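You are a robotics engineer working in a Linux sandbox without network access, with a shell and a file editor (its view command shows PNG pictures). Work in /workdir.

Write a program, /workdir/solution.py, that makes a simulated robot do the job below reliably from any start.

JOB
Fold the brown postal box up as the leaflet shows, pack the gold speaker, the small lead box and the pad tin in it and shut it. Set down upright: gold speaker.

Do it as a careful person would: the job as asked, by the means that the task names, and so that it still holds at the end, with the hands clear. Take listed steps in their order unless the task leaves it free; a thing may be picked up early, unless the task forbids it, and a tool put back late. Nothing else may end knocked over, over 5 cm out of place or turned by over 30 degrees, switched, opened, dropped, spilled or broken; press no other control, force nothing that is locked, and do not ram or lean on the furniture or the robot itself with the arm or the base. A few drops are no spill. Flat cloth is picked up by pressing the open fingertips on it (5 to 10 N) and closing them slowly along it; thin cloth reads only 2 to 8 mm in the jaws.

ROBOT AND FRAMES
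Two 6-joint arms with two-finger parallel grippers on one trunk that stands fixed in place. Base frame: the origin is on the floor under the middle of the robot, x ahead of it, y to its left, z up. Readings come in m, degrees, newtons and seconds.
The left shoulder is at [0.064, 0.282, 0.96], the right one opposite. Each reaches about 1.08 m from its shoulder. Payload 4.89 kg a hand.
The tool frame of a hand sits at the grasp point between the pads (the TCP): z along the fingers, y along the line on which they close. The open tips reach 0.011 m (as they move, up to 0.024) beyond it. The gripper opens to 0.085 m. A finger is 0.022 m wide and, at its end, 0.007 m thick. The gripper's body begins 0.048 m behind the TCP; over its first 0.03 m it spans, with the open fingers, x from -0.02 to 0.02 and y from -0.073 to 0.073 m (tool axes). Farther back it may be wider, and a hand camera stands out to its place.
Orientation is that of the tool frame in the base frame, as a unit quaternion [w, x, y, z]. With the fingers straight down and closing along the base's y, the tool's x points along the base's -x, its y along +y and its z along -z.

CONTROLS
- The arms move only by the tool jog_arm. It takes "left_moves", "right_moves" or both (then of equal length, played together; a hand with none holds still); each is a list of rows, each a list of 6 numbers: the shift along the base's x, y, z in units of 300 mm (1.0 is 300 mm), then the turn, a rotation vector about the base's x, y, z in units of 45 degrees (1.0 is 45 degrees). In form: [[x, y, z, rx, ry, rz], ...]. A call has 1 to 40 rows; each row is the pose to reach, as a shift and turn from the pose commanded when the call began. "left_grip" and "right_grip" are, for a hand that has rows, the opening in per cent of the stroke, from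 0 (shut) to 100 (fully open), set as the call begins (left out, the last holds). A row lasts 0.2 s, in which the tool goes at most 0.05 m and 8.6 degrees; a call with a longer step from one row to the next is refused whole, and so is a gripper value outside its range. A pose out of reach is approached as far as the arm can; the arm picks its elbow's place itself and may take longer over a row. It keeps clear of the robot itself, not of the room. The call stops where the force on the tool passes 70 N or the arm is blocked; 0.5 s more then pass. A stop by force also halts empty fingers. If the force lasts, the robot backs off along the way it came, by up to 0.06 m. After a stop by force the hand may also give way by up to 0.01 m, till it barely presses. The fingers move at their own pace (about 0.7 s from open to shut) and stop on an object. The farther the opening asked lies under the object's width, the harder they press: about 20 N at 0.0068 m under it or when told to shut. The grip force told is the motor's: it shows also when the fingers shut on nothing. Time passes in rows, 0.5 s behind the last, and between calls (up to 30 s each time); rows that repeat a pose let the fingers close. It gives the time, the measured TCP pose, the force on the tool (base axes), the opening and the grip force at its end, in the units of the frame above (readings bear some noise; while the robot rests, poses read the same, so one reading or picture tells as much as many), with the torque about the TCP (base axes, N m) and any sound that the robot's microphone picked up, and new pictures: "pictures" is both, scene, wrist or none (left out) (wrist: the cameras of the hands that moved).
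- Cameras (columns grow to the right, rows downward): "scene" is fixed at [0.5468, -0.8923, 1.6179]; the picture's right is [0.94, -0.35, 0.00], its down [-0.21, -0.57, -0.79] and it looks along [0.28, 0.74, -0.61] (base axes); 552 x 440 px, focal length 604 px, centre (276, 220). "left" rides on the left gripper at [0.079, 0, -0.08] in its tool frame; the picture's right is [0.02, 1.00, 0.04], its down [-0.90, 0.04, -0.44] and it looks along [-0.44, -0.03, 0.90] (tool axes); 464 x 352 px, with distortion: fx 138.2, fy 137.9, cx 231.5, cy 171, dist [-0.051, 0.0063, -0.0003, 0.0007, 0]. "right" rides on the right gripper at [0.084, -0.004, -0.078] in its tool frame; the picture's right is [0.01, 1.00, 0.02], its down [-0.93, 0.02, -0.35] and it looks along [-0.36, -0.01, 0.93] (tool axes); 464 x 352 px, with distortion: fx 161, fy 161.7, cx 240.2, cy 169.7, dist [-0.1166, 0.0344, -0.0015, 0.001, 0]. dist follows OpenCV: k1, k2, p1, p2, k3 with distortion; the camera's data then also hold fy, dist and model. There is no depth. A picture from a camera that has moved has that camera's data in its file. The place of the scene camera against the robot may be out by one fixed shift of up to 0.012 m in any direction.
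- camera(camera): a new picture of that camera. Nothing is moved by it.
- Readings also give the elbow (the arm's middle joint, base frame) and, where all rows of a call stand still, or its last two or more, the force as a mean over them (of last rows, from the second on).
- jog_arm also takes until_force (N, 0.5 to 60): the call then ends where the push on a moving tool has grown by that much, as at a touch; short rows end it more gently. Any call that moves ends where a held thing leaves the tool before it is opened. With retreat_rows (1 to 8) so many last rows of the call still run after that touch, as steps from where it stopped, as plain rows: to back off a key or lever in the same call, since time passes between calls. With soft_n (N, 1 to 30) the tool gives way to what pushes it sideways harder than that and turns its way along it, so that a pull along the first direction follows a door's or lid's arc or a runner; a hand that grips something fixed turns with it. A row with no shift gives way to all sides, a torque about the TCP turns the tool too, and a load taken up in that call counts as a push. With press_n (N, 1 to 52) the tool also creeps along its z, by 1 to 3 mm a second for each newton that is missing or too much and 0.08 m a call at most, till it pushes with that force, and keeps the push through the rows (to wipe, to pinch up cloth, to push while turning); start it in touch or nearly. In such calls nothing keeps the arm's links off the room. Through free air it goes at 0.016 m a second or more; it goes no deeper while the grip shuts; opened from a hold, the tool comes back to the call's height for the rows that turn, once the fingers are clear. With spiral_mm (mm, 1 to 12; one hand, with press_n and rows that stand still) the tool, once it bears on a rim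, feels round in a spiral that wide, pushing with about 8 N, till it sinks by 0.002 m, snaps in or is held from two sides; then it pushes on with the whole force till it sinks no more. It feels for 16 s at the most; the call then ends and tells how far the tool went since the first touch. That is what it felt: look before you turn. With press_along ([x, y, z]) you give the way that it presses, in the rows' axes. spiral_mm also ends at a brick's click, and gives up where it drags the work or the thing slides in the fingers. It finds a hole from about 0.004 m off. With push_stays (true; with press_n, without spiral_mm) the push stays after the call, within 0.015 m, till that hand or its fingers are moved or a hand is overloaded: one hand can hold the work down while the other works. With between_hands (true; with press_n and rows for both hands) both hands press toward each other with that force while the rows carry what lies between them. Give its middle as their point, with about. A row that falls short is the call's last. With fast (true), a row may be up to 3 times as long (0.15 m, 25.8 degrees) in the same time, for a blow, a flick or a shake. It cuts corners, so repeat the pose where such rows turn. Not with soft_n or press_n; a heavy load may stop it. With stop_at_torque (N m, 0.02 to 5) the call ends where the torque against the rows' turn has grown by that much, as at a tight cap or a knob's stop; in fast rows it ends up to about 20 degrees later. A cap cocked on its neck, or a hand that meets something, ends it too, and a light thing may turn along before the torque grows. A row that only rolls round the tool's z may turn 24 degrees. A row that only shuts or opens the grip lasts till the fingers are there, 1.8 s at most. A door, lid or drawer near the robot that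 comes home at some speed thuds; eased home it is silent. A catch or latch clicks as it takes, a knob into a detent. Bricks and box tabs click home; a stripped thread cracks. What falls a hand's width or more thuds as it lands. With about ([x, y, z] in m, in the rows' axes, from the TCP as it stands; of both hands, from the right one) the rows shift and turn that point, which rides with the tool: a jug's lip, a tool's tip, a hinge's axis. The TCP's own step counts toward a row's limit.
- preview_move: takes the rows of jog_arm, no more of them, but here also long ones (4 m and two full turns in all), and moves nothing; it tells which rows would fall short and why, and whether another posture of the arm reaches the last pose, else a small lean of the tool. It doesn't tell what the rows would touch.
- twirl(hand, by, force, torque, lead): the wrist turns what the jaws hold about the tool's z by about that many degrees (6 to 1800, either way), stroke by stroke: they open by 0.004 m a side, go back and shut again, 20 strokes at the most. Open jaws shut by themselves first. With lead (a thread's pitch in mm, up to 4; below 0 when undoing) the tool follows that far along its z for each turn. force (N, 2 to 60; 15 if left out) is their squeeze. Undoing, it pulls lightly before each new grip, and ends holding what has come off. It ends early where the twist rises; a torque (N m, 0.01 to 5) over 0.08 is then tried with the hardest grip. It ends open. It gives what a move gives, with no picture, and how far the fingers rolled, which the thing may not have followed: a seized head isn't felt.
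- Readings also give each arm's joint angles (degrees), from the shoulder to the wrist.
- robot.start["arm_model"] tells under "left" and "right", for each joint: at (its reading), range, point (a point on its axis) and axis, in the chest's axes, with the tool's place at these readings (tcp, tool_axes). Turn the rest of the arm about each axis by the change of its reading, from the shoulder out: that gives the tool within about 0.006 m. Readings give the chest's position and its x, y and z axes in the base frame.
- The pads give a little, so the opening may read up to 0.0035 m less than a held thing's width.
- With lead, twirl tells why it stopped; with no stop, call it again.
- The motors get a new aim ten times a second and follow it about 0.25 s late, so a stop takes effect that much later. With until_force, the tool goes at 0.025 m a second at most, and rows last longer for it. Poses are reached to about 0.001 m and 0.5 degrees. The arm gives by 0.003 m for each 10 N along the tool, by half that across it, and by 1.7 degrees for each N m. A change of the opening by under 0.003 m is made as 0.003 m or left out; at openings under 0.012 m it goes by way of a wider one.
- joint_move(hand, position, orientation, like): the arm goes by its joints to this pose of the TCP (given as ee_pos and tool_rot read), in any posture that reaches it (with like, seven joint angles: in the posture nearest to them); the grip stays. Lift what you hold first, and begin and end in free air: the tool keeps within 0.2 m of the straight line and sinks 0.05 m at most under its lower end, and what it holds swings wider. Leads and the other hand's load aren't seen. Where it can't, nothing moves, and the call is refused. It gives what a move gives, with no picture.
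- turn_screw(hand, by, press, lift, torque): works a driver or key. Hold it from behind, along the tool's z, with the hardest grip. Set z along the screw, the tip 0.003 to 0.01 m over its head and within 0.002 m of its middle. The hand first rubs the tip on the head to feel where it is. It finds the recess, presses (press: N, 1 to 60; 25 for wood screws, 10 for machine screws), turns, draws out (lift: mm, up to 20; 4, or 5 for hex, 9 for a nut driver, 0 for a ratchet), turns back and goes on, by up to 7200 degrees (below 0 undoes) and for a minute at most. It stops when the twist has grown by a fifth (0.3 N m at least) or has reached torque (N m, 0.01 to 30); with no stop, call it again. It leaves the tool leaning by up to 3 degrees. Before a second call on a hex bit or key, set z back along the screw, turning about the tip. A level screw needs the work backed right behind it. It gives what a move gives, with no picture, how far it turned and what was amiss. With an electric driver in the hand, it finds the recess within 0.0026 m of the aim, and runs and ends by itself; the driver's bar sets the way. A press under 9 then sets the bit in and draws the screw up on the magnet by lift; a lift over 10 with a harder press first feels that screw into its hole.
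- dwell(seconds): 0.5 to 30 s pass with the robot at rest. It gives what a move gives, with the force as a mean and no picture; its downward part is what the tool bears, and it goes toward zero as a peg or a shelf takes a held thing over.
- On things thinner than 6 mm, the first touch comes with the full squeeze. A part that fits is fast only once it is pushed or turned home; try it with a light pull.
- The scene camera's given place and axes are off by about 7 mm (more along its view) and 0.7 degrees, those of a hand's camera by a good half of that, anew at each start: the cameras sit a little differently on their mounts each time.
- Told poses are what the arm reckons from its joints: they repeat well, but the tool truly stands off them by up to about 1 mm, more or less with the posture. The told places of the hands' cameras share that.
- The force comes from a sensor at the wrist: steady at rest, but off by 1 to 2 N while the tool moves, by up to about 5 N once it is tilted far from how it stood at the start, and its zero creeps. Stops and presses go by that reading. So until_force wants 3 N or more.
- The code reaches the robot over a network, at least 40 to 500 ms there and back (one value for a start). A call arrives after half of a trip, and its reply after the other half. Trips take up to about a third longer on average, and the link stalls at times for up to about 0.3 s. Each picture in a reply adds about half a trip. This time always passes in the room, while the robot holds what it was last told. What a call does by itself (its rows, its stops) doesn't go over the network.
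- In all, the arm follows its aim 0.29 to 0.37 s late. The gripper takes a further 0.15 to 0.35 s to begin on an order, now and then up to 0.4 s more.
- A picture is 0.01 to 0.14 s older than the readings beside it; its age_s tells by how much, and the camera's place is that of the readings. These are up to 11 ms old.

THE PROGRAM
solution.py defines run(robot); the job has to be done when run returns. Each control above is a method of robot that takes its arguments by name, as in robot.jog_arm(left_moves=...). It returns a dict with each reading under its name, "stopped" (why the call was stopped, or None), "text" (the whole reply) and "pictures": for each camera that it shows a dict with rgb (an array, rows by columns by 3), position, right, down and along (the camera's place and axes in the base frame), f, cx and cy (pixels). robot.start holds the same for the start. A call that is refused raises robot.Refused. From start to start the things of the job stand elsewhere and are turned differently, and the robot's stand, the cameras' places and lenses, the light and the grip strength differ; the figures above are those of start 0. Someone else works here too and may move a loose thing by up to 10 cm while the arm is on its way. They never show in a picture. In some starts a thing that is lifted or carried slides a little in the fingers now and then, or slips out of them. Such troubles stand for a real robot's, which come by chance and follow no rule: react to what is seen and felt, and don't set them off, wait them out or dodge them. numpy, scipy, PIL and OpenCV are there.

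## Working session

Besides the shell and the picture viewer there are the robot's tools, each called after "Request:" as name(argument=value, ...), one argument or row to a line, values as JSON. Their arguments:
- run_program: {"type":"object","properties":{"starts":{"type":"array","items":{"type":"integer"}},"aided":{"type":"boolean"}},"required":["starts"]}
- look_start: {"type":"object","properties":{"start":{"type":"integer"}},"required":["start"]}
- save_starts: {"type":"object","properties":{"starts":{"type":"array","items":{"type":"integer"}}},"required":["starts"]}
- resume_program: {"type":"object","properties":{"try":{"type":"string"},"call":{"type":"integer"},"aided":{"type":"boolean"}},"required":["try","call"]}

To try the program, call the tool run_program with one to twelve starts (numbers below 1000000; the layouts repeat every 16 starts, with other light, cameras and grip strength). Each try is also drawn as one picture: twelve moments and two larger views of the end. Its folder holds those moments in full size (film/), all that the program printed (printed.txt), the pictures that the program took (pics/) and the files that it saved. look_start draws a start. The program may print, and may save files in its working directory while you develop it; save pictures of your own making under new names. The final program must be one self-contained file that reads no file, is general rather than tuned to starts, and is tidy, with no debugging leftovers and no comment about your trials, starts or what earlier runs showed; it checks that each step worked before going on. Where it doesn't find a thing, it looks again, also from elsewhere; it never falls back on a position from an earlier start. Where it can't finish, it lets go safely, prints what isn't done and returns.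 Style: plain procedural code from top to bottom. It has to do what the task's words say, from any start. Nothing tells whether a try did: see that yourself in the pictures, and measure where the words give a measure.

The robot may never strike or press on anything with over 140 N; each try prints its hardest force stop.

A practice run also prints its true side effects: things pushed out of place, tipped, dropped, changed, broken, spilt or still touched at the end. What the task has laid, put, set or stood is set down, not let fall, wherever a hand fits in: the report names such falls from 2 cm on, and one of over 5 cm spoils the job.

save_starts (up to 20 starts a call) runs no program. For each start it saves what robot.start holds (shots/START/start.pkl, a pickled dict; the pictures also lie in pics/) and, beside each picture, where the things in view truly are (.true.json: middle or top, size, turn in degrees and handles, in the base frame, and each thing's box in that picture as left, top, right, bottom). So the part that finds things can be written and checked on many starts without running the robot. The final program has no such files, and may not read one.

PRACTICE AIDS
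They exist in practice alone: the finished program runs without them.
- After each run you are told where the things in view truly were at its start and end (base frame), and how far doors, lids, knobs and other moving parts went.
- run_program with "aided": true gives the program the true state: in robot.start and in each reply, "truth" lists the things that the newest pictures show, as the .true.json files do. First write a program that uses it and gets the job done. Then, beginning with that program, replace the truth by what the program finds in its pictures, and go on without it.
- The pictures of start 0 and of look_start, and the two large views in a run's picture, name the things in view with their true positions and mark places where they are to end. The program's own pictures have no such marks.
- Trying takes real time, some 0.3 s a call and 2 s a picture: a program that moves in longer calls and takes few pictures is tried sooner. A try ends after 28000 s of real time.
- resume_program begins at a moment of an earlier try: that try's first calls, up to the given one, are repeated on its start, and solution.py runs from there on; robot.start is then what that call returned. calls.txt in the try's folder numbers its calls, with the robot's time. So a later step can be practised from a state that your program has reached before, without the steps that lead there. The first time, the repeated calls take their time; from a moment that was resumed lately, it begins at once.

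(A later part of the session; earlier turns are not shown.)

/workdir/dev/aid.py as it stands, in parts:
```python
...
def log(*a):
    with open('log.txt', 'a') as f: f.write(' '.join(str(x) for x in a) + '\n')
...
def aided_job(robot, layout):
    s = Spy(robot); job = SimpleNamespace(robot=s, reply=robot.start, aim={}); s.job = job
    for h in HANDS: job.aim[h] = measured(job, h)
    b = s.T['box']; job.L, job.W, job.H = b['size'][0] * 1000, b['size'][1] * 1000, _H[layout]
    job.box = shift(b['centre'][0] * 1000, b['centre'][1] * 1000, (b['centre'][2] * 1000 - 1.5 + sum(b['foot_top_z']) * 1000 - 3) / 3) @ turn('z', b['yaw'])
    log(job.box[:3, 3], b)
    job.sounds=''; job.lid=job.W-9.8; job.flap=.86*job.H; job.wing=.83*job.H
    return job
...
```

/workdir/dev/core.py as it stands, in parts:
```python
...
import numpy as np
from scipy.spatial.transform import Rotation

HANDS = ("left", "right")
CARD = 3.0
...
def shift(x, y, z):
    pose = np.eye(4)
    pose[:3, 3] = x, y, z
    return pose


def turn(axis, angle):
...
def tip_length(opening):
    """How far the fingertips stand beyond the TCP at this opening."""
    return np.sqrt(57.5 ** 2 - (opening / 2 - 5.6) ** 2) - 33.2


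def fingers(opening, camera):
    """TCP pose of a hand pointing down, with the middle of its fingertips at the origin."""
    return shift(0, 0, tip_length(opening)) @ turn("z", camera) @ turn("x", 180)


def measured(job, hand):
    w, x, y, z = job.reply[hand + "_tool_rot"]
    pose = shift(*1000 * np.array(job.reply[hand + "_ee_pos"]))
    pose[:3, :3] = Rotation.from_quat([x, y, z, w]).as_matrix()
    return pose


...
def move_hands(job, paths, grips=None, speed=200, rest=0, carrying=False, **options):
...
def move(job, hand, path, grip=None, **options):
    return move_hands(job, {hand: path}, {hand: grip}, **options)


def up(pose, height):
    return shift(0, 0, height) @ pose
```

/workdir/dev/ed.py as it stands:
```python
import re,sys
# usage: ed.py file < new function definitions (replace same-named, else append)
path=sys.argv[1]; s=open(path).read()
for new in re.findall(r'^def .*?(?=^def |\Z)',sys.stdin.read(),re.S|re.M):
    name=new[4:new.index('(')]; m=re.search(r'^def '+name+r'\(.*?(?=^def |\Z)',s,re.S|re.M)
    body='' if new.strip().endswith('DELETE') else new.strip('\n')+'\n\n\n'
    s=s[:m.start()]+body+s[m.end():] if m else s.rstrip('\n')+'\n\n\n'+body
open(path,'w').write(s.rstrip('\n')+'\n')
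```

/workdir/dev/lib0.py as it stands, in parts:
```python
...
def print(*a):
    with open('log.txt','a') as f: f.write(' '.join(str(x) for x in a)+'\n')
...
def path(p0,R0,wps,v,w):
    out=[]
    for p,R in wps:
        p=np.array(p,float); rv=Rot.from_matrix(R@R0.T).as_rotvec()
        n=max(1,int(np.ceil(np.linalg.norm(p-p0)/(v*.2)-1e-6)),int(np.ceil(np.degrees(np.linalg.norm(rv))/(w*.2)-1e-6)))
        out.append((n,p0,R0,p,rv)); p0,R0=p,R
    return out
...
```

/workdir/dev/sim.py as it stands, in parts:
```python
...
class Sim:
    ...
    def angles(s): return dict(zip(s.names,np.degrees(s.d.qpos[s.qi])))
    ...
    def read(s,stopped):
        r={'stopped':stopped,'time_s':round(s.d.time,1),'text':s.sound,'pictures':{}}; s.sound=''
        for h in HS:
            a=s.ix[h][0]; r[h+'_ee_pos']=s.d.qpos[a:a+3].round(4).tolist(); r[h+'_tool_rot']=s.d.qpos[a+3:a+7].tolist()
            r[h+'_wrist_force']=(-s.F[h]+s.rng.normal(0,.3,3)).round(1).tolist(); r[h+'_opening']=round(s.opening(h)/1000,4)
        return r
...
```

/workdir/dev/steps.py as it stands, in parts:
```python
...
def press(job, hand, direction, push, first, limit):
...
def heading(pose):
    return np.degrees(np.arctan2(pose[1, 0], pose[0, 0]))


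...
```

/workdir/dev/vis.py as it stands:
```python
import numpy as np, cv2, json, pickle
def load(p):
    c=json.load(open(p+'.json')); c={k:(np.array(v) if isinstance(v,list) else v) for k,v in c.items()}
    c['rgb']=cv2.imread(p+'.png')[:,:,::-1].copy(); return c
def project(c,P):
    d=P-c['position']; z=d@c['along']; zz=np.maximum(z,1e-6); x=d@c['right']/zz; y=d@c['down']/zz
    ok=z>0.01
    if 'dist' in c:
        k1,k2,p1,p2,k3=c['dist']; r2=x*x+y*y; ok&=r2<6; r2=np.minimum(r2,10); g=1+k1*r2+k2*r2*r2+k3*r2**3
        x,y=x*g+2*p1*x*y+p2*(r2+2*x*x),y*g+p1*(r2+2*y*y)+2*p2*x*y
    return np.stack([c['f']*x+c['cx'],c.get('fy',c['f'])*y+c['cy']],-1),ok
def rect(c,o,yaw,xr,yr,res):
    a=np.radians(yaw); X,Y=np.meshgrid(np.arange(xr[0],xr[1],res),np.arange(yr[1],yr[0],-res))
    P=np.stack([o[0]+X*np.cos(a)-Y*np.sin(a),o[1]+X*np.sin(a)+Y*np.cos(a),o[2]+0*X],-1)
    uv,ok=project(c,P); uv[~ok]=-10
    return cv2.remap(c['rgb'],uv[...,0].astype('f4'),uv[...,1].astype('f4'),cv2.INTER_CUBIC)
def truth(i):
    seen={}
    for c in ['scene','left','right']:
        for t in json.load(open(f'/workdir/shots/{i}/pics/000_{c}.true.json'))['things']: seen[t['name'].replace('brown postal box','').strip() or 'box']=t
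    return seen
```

View /workdir/tmp/a.png

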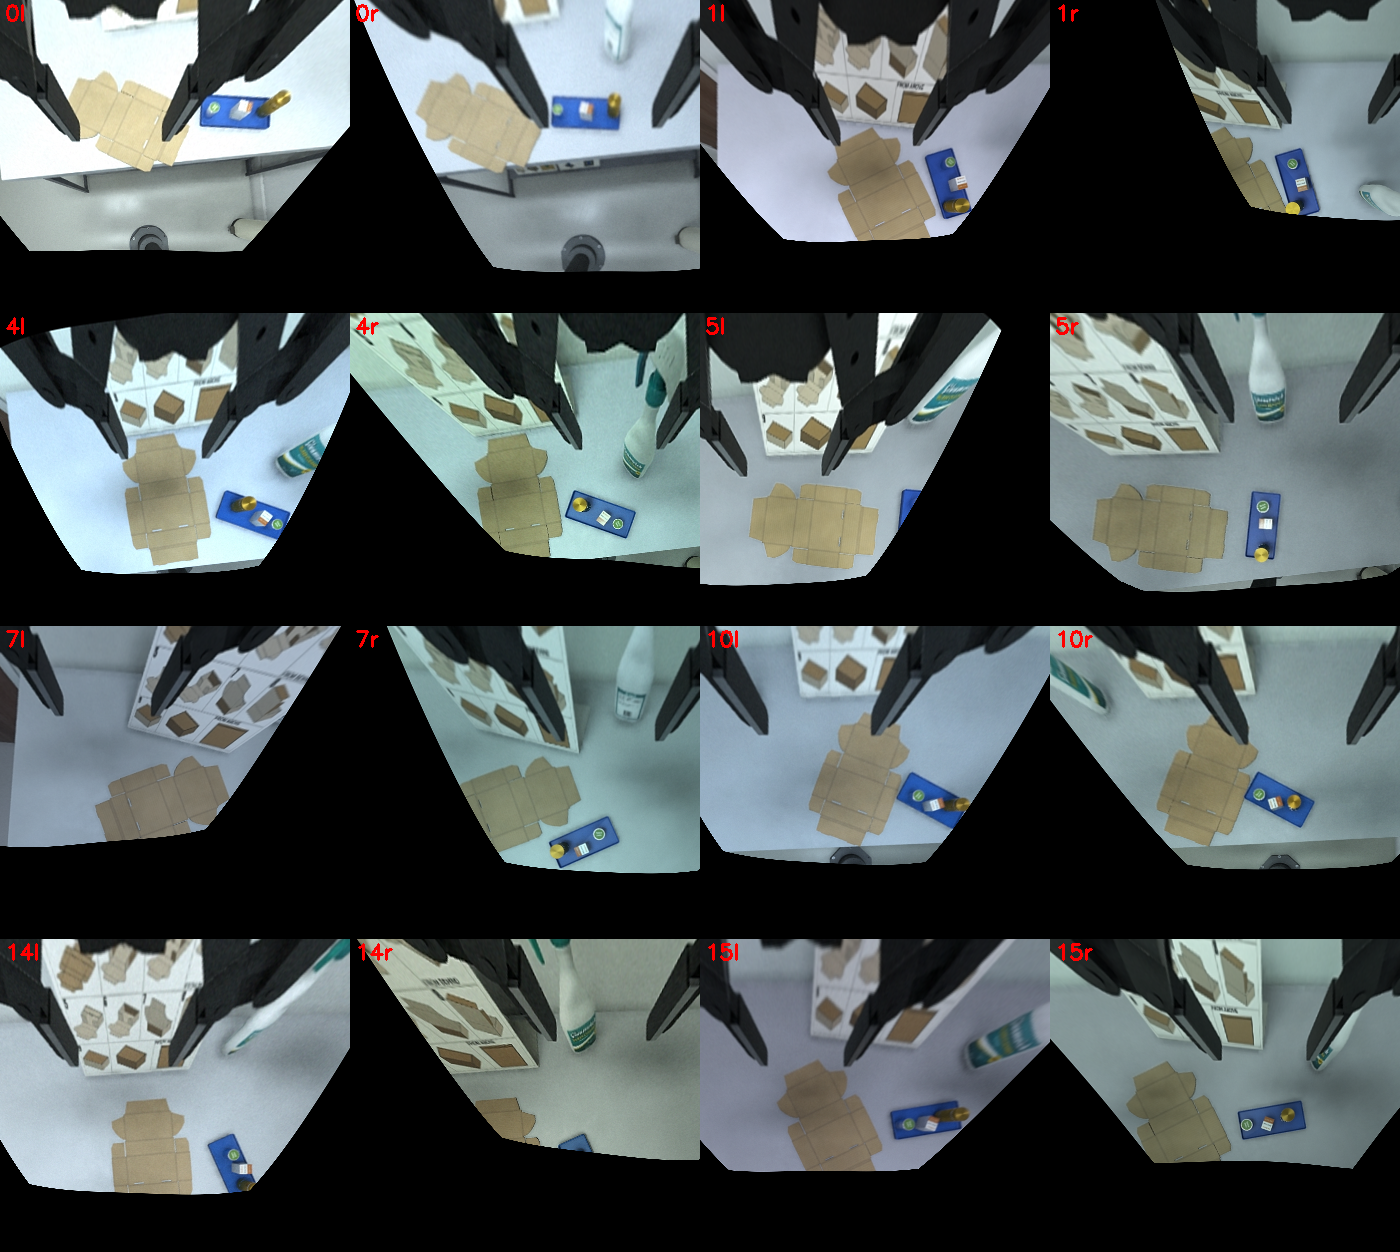

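```bash
cd /workdir && cat > dev/see.py <<'E'


def make_view(hand, picture):
    pose = shift(*1000 * np.array(picture["position"]))
    pose[:3, :3] = Rotation.from_matrix(np.transpose([picture["right"], picture["down"], picture["along"]])).as_matrix()
    return SimpleNamespace(hand=hand, pose=pose, image=np.float32(picture["rgb"]), dist=picture.get("dist", [0] * 5),
                           focal=np.array([picture["f"], picture.get("fy", picture["f"])]),
                           centre=np.array([picture["cx"], picture["cy"]]) - HALF)


def transform(pose, points):
    return np.asarray(points) @ pose[:3, :3].T + pose[:3, 3]


def project(job, view, points):
    """Pixels of points in the base frame; points out of sight land far outside the picture."""
    mount = job.mount[view.hand]
    local = (transform(np.linalg.inv(view.pose), points) - mount[:3]) @ Rotation.from_rotvec(mount[3:], degrees=True).as_matrix()
    x, y = np.moveaxis(local[..., :2] / np.maximum(local[..., 2:], 1), -1, 0).clip(-9, 9)
    k1, k2, p1, p2, k3 = view.dist
    square = x * x + y * y
    gain = 1 + square * (k1 + square * (k2 + square * k3))
    bent = np.stack([x * gain + 2 * p1 * x * y + p2 * (square + 2 * x * x),
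                     y * gain + 2 * p2 * x * y + p1 * (square + 2 * y * y)], -1)
    return np.where(((square < 5) & (local[..., 2] > 10))[..., None], bent * view.focal + view.centre, -999)


def sample(image, pixels):
    return cv2.remap(image, np.float32(pixels), None, cv2.INTER_LINEAR)


def warmth(colours):
    return (colours[..., 0] - colours[..., 2]) / (colours[..., 0] + colours[..., 2] + 20)


def panels(job, folds):
    """Frame and outline of each panel of the box with its creases at these angles."""
    L, W, H = job.L, job.W, job.H
    lid, flap, wing = W - 9.8, 0.86 * H, 0.83 * H

    def strip(length, half, taper=0):
        return [(0, -half), (length, taper - half), (length, half - taper), (0, half)]
    plan = [("front", "floor", 0, -W / 2, -90, strip(H, L / 2)),
            ("top", "front", H, 0, 0, strip(6.6, L / 2 - 4)),
            ("inner", "top", 6.6, 0, 0, strip(H - 1, L / 2 - 4)),
            ("back", "floor", 0, W / 2, 90, strip(H, L / 2)),
            ("lid", "back", H, 0, 0, strip(lid, L / 2 - 5)),
            ("flap", "lid", lid, 0, 0, strip(flap, L / 2 - 11, 11))]
    for side in -1, 1:
        curve = [(0, .04), (.3, .1), (.6, .24), (1, .55), (1, .78), (0, .95)]
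        plan += [(("side", side), "floor", side * L / 2, 0, 90 - 90 * side, strip(H, W / 2 - 3.5)),
                 (("tab", side), "inner", H - 1, side * 0.285 * L, 0, strip(3, 0.095 * L)),
                 (("wing", side), "lid", 0, side * (5 - L / 2), -90 * side, [(a * wing, side * b * lid) for a, b in curve])]
        for end in -1, 1:
            shape = [(0, 2.5), (H, 2.5), (H, H - 11), (0.68 * H, H - 2), (0, H - 2)]
            plan.append((("ear", side, end), ("side", side), 0, side * end * (W / 2 - 3.5), 90 * side * end,
                         [(a, -side * end * b) for a, b in shape]))
    found = {"floor": (job.box @ shift(0, 0, CARD / 2), np.array(strip(L, W / 2)) - [L / 2, 0])}
    for name, parent, x, y, outward, outline in plan:
        found[name] = found[parent][0] @ shift(x, y, 0) @ turn("z", outward) @ turn("y", -folds.get(name, 0)), np.array(outline)
    return found


def faces(job, folds):
    return [transform(frame, np.c_[outline, np.full(len(outline), level)])
            for frame, outline in panels(job, folds).values() for level in (-CARD / 2, CARD / 2)]


def borders(polygons, count=12):
    """Points along the edges of each polygon."""
    parts = np.arange(count)[:, None] / count
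    return [(p[:, None] + (np.roll(p, -1, 0) - p)[:, None] * parts).reshape(-1, 3) for p in polygons]


def silhouette(job, view, polygons, zoom=1):
    mask = np.zeros(np.multiply(view.image.shape[:2], zoom), np.uint8)
    for border in borders(polygons):
        pixels = project(job, view, border)
        pixels = pixels[pixels[:, 0] != -999]
        if len(pixels) > 2:
            cv2.fillPoly(mask, [np.int32(16 * zoom * pixels)], 1, shift=4)
    return mask


def match_edges(job, view, folds, reach):
    """Pairs points on the outline of the modelled box with the card's edge within reach (mm) of them."""
    polygons = faces(job, folds)
    points = np.vstack(borders(polygons))
    pixels = project(job, view, points)
    along = np.roll(pixels, -1, 0) - pixels
    normal = along[:, ::-1] * [1, -1] / (np.linalg.norm(along, axis=1, keepdims=True) + 1e-9)
    mask = cv2.morphologyEx(silhouette(job, view, polygons, 6), cv2.MORPH_CLOSE, np.ones((19, 19)))
    ahead, behind = (sample(mask, 6 * (pixels + way * normal)[None])[0] for way in (0.25, -0.25))
    normal[ahead > behind] *= -1
    index = np.flatnonzero((ahead != behind) & ((np.arange(len(points)) + 1) % 12 > 2))
    if not len(index):
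        return index, pixels[index], normal[index]
    scale = view.focal[0] / np.linalg.norm(job.box[:3, 3] - view.pose[:3, 3])
    steps = np.arange(-int(4 * reach * scale) - 12, int(4 * reach * scale) + 13) / 4
    colours = sample(view.image, pixels[index, None] + normal[index, None] * steps[:, None])
    inside, outside = colours[:, :-20], colours[:, 20:]
    rise = gaussian_filter1d(colours[..., 2], 2.5, order=1)[:, 10:-10]
    rise *= (warmth(inside) - warmth(outside) > 0.08) & (outside[..., 2] > 1.15 * inside[..., 2]) & (inside[..., 0] > 0.25 * outside[..., 0])
    best = rise[:, 1:-1].argmax(1) + 1
    before, peak, after = (rise[np.arange(len(index)), best + k] for k in (-1, 0, 1))
    good = (np.minimum(before, after) > 0) & (peak >= np.maximum(before, after))
    offset = steps[best + 10] + (after - before) / (8 * (2 * peak - before - after) + 1e-9)
    return index[good], (pixels[index] + normal[index] * offset[:, None])[good], normal[index][good]


def fit_box(job, views, folds, loose=(), calibrate=False):
    """Fits the place of the box and the loose creases to the views; with calibrate, also its size and the camera mounts."""
    def apply(values):
        job.box = shift(*values[:3]) @ turn("z", values[3])
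        job.L, job.W, job.H = values[4:7]
        job.mount = {"left": values[7:13], "right": values[13:19]}
        folds.update(zip(loose, values[19:]))

    def misfit(change):
        values = start.copy()
        values[free] += change * spread[free]
        apply(values)
        points = np.vstack(borders(faces(job, folds)))
        return np.concatenate([((project(job, view, points[index]) - seen) * normal).sum(1)
                               for view, (index, seen, normal) in zip(views, matches)] + [0.5 * change])
    start = np.r_[job.box[:3, 3], heading(job.box), job.L, job.W, job.H, job.mount["left"], job.mount["right"], [folds[name] for name in loose]]
    spread = np.r_[30, 30, calibrate * job.height_doubt, 10, calibrate * np.array([15, 15, 5] + [3, 3, 4, .4, .4, .4] * 2), [15] * len(loose)]
    free = spread > 0
    change = np.zeros(free.sum())
    for reach in 24, 12, 5, 3:
        matches = [match_edges(job, view, folds, reach) for view in views]
        change = least_squares(misfit, change, loss="soft_l1" if reach > 10 else "cauchy", f_scale=0.7, max_nfev=8).x
        errors = misfit(change)[:-len(change)]
    job.debug = matches, errors
    return np.sum(np.abs(errors) < 1)
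E
sed -i 's/^from scipy.spatial.transform import Rotation/from scipy.ndimage import gaussian_filter1d\nfrom scipy.optimize import least_squares\nfrom scipy.spatial.transform import Rotation/' dev/core.py
cat > dev/v.py <<'E'
import sys,pickle,json,time; sys.path.insert(0,'/workdir/dev')
import vis
exec(''.join(open(f'/workdir/dev/{n}.py').read() for n in ('core','see','steps')))
HALF=0.5
_H = [61, 63, 59.5, 58.5, 64.5, 63.5, 59.5, 62.5, 60, 58.5, 59, 58, 59.5, 61, 59, 63.5]
np.set_printoptions(precision=2,suppress=True,linewidth=200)
def tjob(i):
    b=vis.truth(i)['box']; job=SimpleNamespace(L=b['size'][0]*1000,W=b['size'][1]*1000,H=_H[i%16],mount={h:np.zeros(6) for h in HANDS},height_doubt=.5)
    job.box=shift(b['centre'][0]*1000,b['centre'][1]*1000,(b['centre'][2]*1000-1.5+sum(b['foot_top_z'])*1000-3)/3)@turn('z',b['yaw']); return job
def start_views(i):
    p=pickle.load(open(f'/workdir/shots/{i}/start.pkl','rb'))['pictures']; return {h:make_view(h,p[h]) for h in p}
def overlay(job,view,folds,z=2,m=None):
    im=cv2.resize(np.uint8(view.image[:,:,::-1]),None,fx=z,fy=z,interpolation=cv2.INTER_CUBIC)
    for b in borders(faces(job,folds)[1::2]):
        p=project(job,view,b); p=p[p[:,0]!=-999]
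        if len(p): cv2.polylines(im,[np.int32(((p+.5)*z-.5)*16)],True,(0,0,255),1,cv2.LINE_AA,4)
    if m is not None:
        for p in m[1]: cv2.circle(im,tuple(np.int32((p+.5)*z)),1,(0,255,0),-1)
    return im
def grid(ims,cols):
    while len(ims)%cols: ims.append(ims[0]*0)
    cv2.imwrite('/workdir/tmp/a.png',np.vstack([np.hstack(ims[k:k+cols]) for k in range(0,len(ims),cols)]))
E
cat > tmp/v2.py <<'E'
exec(open('/workdir/dev/v.py').read())
print(pickle.load(open(f'/workdir/shots/5/start.pkl','rb'))['pictures']['left']['position'],pickle.load(open(f'/workdir/shots/5/start.pkl','rb'))['pictures']['left']['down'])
ims=[]
for i in (2,6,12):
    job=tjob(i); v=start_views(i)['scene']; v.hand='left'; job.height_doubt=.5; t=time.time(); T=job.L,job.W
    n=fit_box(job,[v],{},calibrate=True); n=fit_box(job,[v],{},calibrate=True)
    print(i,n,len(job.debug[1]),job.debug[1].std(),T,job.L,job.W,job.H,time.time()-t)
    X,Y=np.meshgrid(np.arange(-185,185,.55),np.arange(320,-215,-.55)); im=np.uint8(sample(v.image,project(job,v,transform(job.box,np.dstack([X,Y,0*X+3])))))[:,:,::-1].copy()
    for p in faces(job,{})[1::2]:
        q=transform(np.linalg.inv(job.box),p); cv2.polylines(im,[np.int32(np.c_[(q[:,0]+185)/.55,(320-q[:,1])/.55]*16)],True,(0,0,255),1,cv2.LINE_AA,4)
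    ims.append(im)
grid(ims,3)
E
python3 tmp/v2.py
```

```text
[0.39 0.44 1.08] [ 0.91 -0.02  0.42]
2 258 267 0.4383077284730182 (211.0, 119.0) 217.22373244575962 118.7149358468145 60.32625932807656 1.2245712280273438
6 295 339 0.6564841077538438 (208.0, 137.0) 275.7369416931631 184.71542353730248 79.49518989208848 1.526416540145874
12 288 296 0.4253686283957865 (186.0, 125.0) 194.04029916574186 125.60487584289343 60.381559185854464 1.025602102279663
```

```bash
cd /workdir && python3 dev/ed.py dev/see.py <<'E'
def fit_box(job, views, folds, loose=(), calibrate=False):
    """Fits the place of the box and the loose creases to the views; with calibrate, also its size and the camera mounts."""
    def misfit(change):
        values = start.copy()
        values[free] += change * spread[free]
        job.box = shift(*values[:3]) @ turn("z", values[3])
        job.L, job.W, job.H = values[4:7]
        job.mount = {"left": values[7:13], "right": values[13:19]}
        folds.update(zip(loose, values[19:]))
        points = np.vstack(borders(faces(job, folds)))
        return np.concatenate([((project(job, view, points[index]) - seen) * normal).sum(1)
                               for view, (index, seen, normal) in zip(views, matches)])
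    start = np.r_[job.box[:3, 3], heading(job.box), job.L, job.W, job.H, job.mount["left"], job.mount["right"], [folds[name] for name in loose]]
    spread = np.r_[30, 30, calibrate * job.height_doubt, 10, calibrate * np.array([15, 15, 5] + [3, 3, 4, .4, .4, .4] * 2), [15] * len(loose)]
    free = spread > 0
    change = np.zeros(free.sum())
    for reach in 24, 12, 6, 4, 3:
        matches = [match_edges(job, view, folds, reach) for view in views]
        errors = misfit(change)
        slopes = np.transpose([(misfit(change + step) - errors) / 0.01 for step in 0.01 * np.eye(len(change))])
        origin = errors - slopes @ change
        for tolerance in np.geomspace(reach / 3, 0.7, 5):
            weighted = slopes.T / (1 + (errors / tolerance) ** 2)
            change = np.linalg.solve(weighted @ slopes + np.eye(len(change)), -weighted @ origin)
            errors = origin + slopes @ change
        errors = misfit(change)
    job.debug = matches, errors
    return np.sum(np.abs(errors) < 1)
E
sed -i '/^from scipy.optimize/d' dev/core.py; python3 tmp/v2.py; python3 -c "
import pickle; s=pickle.load(open('/workdir/shots/5/start.pkl','rb')); print({k:v for k,v in s['pictures']['left'].items() if k!='rgb'}, s['left_ee_pos'], s['left_tool_rot'])"
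```

```text
[0.39 0.44 1.08] [ 0.91 -0.02  0.42]
2 256 266 0.44177221958417223 (211.0, 119.0) 215.8071139247635 118.5424793376527 59.922205699781 0.39988279342651367
6 264 330 0.7614660425647981 (208.0, 137.0) 210.26387960844997 138.50268876417806 58.740466446550435 0.39141416549682617
12 291 303 0.4344648288719496 (186.0, 125.0) 192.22815729399684 125.91329784500925 59.96856012474192 0.3797013759613037
{'position': array([0.3902, 0.4393, 1.0789]), 'right': array([-0.0072,  0.9974,  0.0727]), 'down': array([ 0.9063, -0.0242,  0.4219]), 'along': array([ 0.4226,  0.069 , -0.9037]), 'f': 160.8, 'cx': 230.0, 'cy': 184.8, 'fy': 160.6, 'dist': array([-0.1059,  0.0335, -0.0017, -0.0019,  0.    ]), 'model': 'radial', 'age_s': 0.02} [0.4726, 0.4458, 0.9945] [0.0, -0.001, 1.0, 0.0]
```

View /workdir/tmp/a.png

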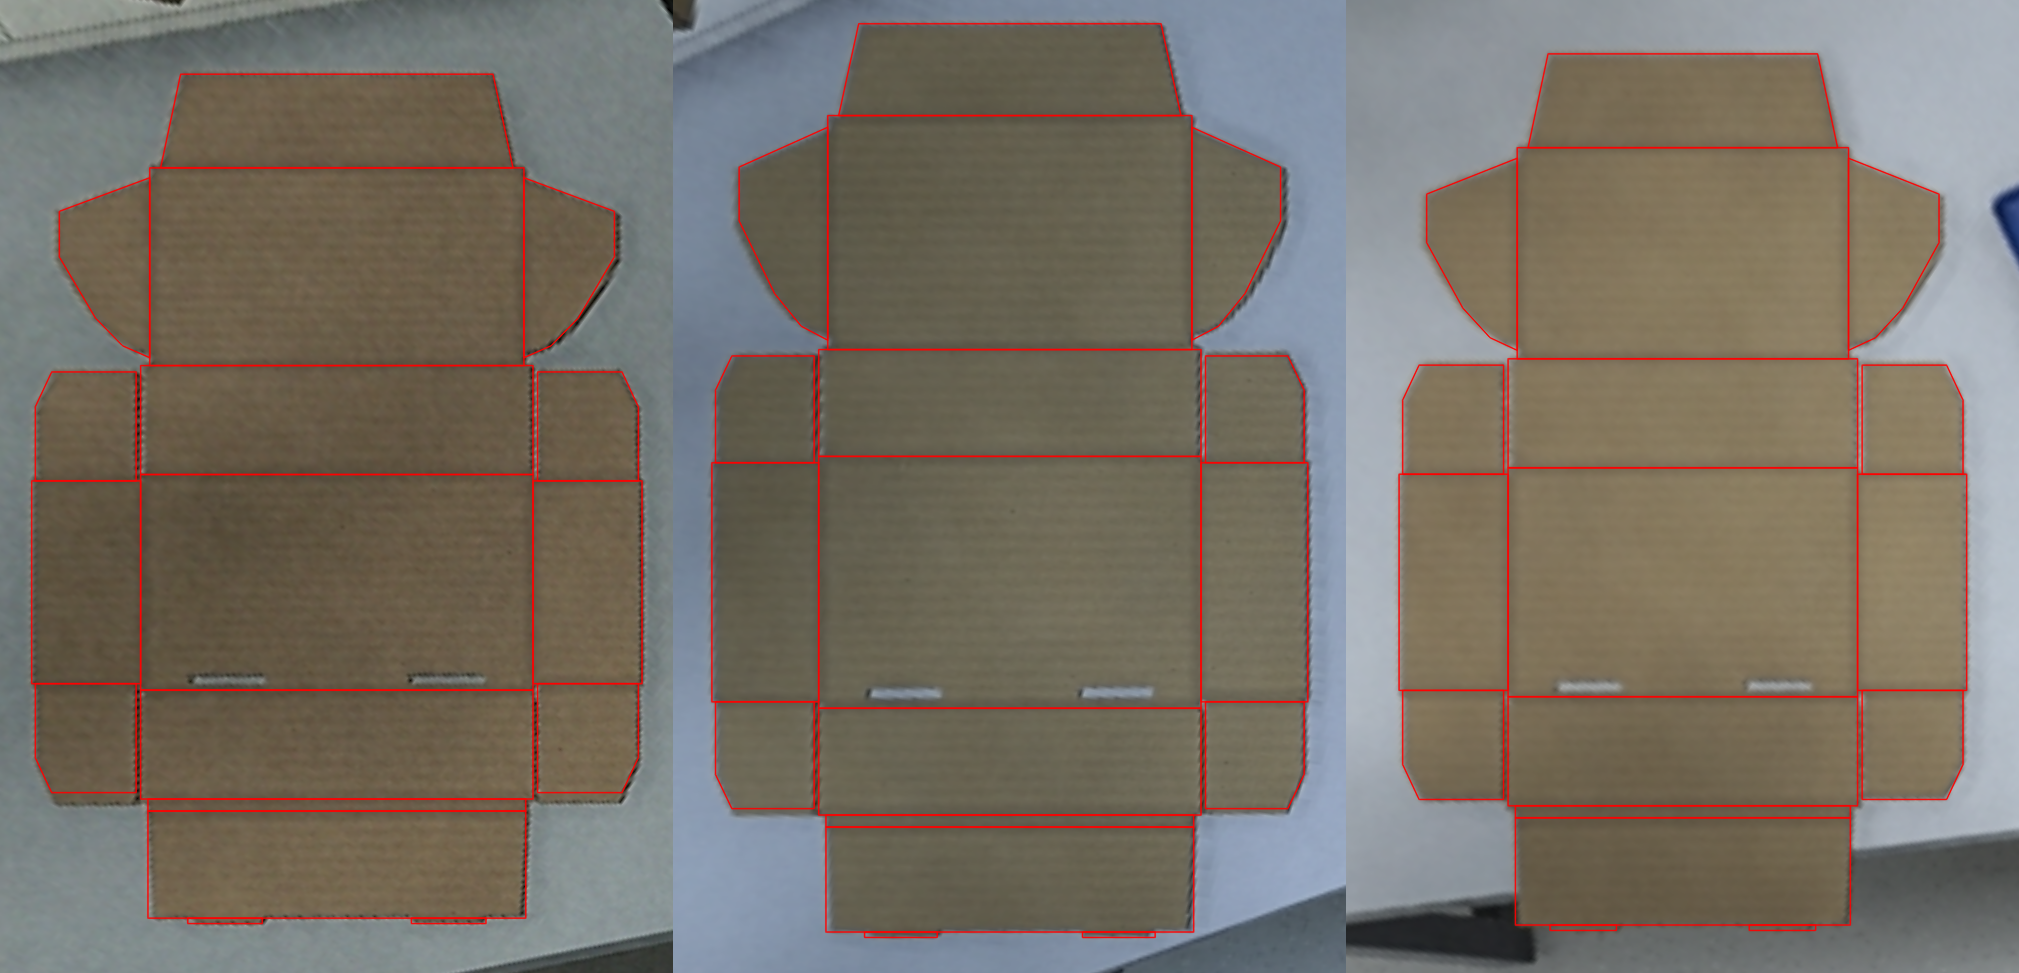

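```bash
cd /workdir && cat > tmp/v3.py <<'E'
exec(open('/workdir/dev/v.py').read())
T=vis.truth(2); print(T['right front ear']); print(T['box']); print(T['gold speaker'],T['small lead box'],T['pad tin'],T['order tray'])
D={}
for i in range(32):
    job=tjob(i); T=vis.truth(i)
    for n,t in T.items():
        if 'now' in t:
            p=transform(np.linalg.inv(job.box),1000*np.array(t['centre'])); D.setdefault(n,{})[i]=p
def reg(name,f):
    R=[]
    for i in range(32):
        try: job=tjob(i); R.append([f(i,job),job.L,job.W,(D['right side'][i][0]-D['left side'][i][0])-job.L])
        except KeyError: pass
    R=np.array(R); A=np.c_[R[:,1:]-[200,130,61],np.ones(len(R))]; c=np.linalg.lstsq(A,R[:,0],rcond=None)[0]; print(name,len(R),c,(A@c-R[:,0]).std().round(2))
reg('ear len-7',lambda i,j:(D['right back ear'][i][1]-D['right front ear'][i][1]+D['left back ear'][i][1]-D['left front ear'][i][1])/2-j.W)
reg('ear x',lambda i,j:D['right back ear'][i][0]-D['left back ear'][i][0]-j.L)
reg('H',lambda i,j:D['back wall'][i][1]-D['front wall'][i][1]-j.W)
reg('top',lambda i,j:-D['wall top'][i][1]-j.W/2)
reg('inner',lambda i,j:-D['inner wall'][i][1]-j.W/2)
reg('lid',lambda i,j:D['lid'][i][1]-j.W/2)
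reg('flap',lambda i,j:D['lid flap'][i][1]-j.W/2)
reg('wingx',lambda i,j:D['right lid wing'][i][0]-D['left lid wing'][i][0]-j.L)
reg('wingy',lambda i,j:(D['right lid wing'][i][1]+D['left lid wing'][i][1])/2-j.W/2)
E
python3 tmp/v3.py
```

```text
{'name': 'brown postal box right front ear', 'centre': [0.425, 0.043, 0.743], 'handles': [[0.402, 0.051, 0.743]], 'moves': 'turns', 'axis': [0.15, 0.99, 0.0], 'pivot': [0.457, 0.038, 0.743], 'now': -0.0, 'shut_open': [90.0, 0.0], 'box': [338, 71, 373, 105]}
{'name': 'brown postal box', 'centre': [0.532, 0.164, 0.743], 'size': [0.211, 0.119, 0.003], 'yaw': -98.0, 'tilt': 0, 'foot_top_z': [0.741, 0.744], 'box': [342, 103, 452, 163]}Traceback (most recent call last):
  File "/workdir/tmp/v3.py", line 2, in <module>
    T=vis.truth(2); print(T['right front ear']); print(T['box']); print(T['gold speaker'],T['small lead box'],T['pad tin'],T['order tray'])
                                                                                                                           ~^^^^^^^^^^^^^^
KeyError: 'order tray'
```

```bash
cd /workdir && sed -i '2d' tmp/v3.py && python3 tmp/v3.py; python3 - <<'E'
import sys; sys.path.insert(0,'/workdir/dev'); import vis
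for i in range(16):
    T={**vis.truth(i+16),**vis.truth(i)}
    print(i,*[ (n[:5],[int(1000*v) for v in T[n]['size']],T[n].get('tilt')) for n in ('gold speaker','small lead box','pad tin') if n in T])
E
```

```text
ear len-7 3 [ 4.59  8.49 -1.02  1.8 ] 0.0
ear x 12 [-0.03 -0.01  0.93 60.66] 0.39
H 10 [ 0.02  0.02  0.82 61.65] 0.57
top 8 [-0.02  0.04  0.72 64.01] 0.36
inner 7 [ 0.01 -0.02  0.71 96.63] 0.22
lid 12 [  0.02   0.45   1.21 120.57] 0.5
flap 7 [ -0.23   0.85   1.34 206.01] 0.0
wingx 8 [ 0.03  0.01  0.64 35.42] 0.12
wingy 8 [ -0.01   0.44   1.21 123.41] 0.52
0 ('gold ', [49, 49, 51], 0) ('small', [36, 46, 30], 0) ('pad t', [39, 39, 25], 0)
1 ('gold ', [50, 50, 52], 0) ('small', [36, 46, 30], 0) ('pad t', [38, 38, 25], 0)
2 ('gold ', [50, 50, 51], 0) ('small', [36, 46, 30], 0) ('pad t', [42, 42, 22], 0)
3 ('gold ', [48, 48, 50], 0) ('small', [36, 46, 30], 0) ('pad t', [39, 39, 23], 0)
4 ('gold ', [50, 50, 52], 0) ('small', [36, 46, 30], 0) ('pad t', [40, 40, 23], 0)
5 ('gold ', [48, 48, 50], 0) ('small', [36, 46, 30], 0) ('pad t', [44, 44, 25], 0)
6 ('gold ', [47, 47, 48], 0) ('small', [36, 46, 30], 0) ('pad t', [42, 42, 24], 0)
7 ('gold ', [49, 49, 50], 0) ('small', [36, 46, 30], 0) ('pad t', [43, 43, 26], 0)
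8 ('gold ', [49, 49, 51], 0) ('small', [36, 46, 30], 0) ('pad t', [42, 42, 25], 0)
9 ('gold ', [50, 50, 52], 0) ('small', [36, 46, 30], 0) ('pad t', [43, 43, 23], 0)
10 ('gold ', [47, 47, 49], 0) ('small', [36, 46, 30], 0) ('pad t', [43, 43, 23], 0)
11 ('gold ', [46, 46, 48], 0) ('small', [36, 46, 30], 0) ('pad t', [43, 43, 23], 0)
12 ('gold ', [48, 48, 50], 0) ('small', [36, 46, 30], 0) ('pad t', [43, 43, 25], 0)
13 ('gold ', [46, 46, 48], 0) ('small', [36, 46, 30], 0) ('pad t', [45, 45, 24], 0)
14 ('gold ', [48, 48, 49], 0) ('small', [36, 46, 30], 0) ('pad t', [43, 43, 24], 0)
15 ('gold ', [47, 47, 49], 0) ('small', [36, 46, 30], 0) ('pad t', [44, 44, 26], 0)
```

```bash
cd /workdir && python3 dev/ed.py dev/see.py <<'E'
def photograph(job, hand):
    return make_view(hand, job.robot.camera(camera=hand)["pictures"][hand])
E
cat >> dev/aid.py <<'E'
HALF=0.5
def layout_of(robot):
    Y=[-25,-64,-98,-58,-81,-7,-106,-160,-83,-10,-110,-129,-96,1,-85,-64]; LL=[189,210,211,202,196,198,208,185,204,196,196,208,186,209,201,192]
    b=[t for t in robot.start['truth'] if t['name']=='brown postal box'][0]
    return int(np.argmin([abs(b['yaw']-y)+abs(b['size'][0]*1000-l) for y,l in zip(Y,LL)]))
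E
cat > dev/e4.py <<'E'
def run(robot):
    job=aided_job(robot,layout_of(robot))
    P=lambda x,y,z,a: shift(x,y,z)@fingers(85,a)
    move_hands(job,{h:[up(job.aim[h],1111-job.aim[h][2,3]),P(580,y,1100,270)] for h,y in zip(HANDS,(480,-140))},rest=1)
    photograph(job,'left'); photograph(job,'right')
    move_hands(job,{'left':[P(580,170,1100,270)],'right':[P(450,-330,1100,180)]},rest=1); photograph(job,'left')
    x,y,z=transform(job.box,[0,40,0]); x=min(x,760)
    for dy,h,a in (0,150,270),(60,230,180),(-60,230,180),(0,230,90):
        move(job,'left',[P(x,y+dy,z+h,a)],rest=1); photograph(job,'left')
    move(job,'left',[job.box@shift(0,0,15)@fingers(0,180)],0,rest=2); press(job,'left',np.array([0,0,-1]),8,14,25); log('z',measured(job,'left')[2,3]-tip_length(0)-3,job.box[2,3])
    move(job,'left',[P(x,y,z+230,180),P(450,450,1100,180)],85)
    move(job,'right',[P(min(x,700),min(y,100),1100,180),P(min(x,700),min(y,100),z+180,270)],rest=1); photograph(job,'right')
    T=job.robot.T; c=1000*np.array(T['small lead box']['centre']); x=min(c[0],800)
    move(job,'right',[P(x,c[1]+60,z+300,180)],rest=1); photograph(job,'right')
    move(job,'right',[P(x-20,c[1]+40,z+130,180)],rest=1); photograph(job,'right')
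E
cat > dev/b.sh <<'E'
cd /workdir; cat dev/core.py dev/see.py dev/steps.py dev/aid.py dev/$1.py > solution.py; python3 -m py_compile solution.py
E
bash dev/b.sh e4
```

```text
(no output)
```

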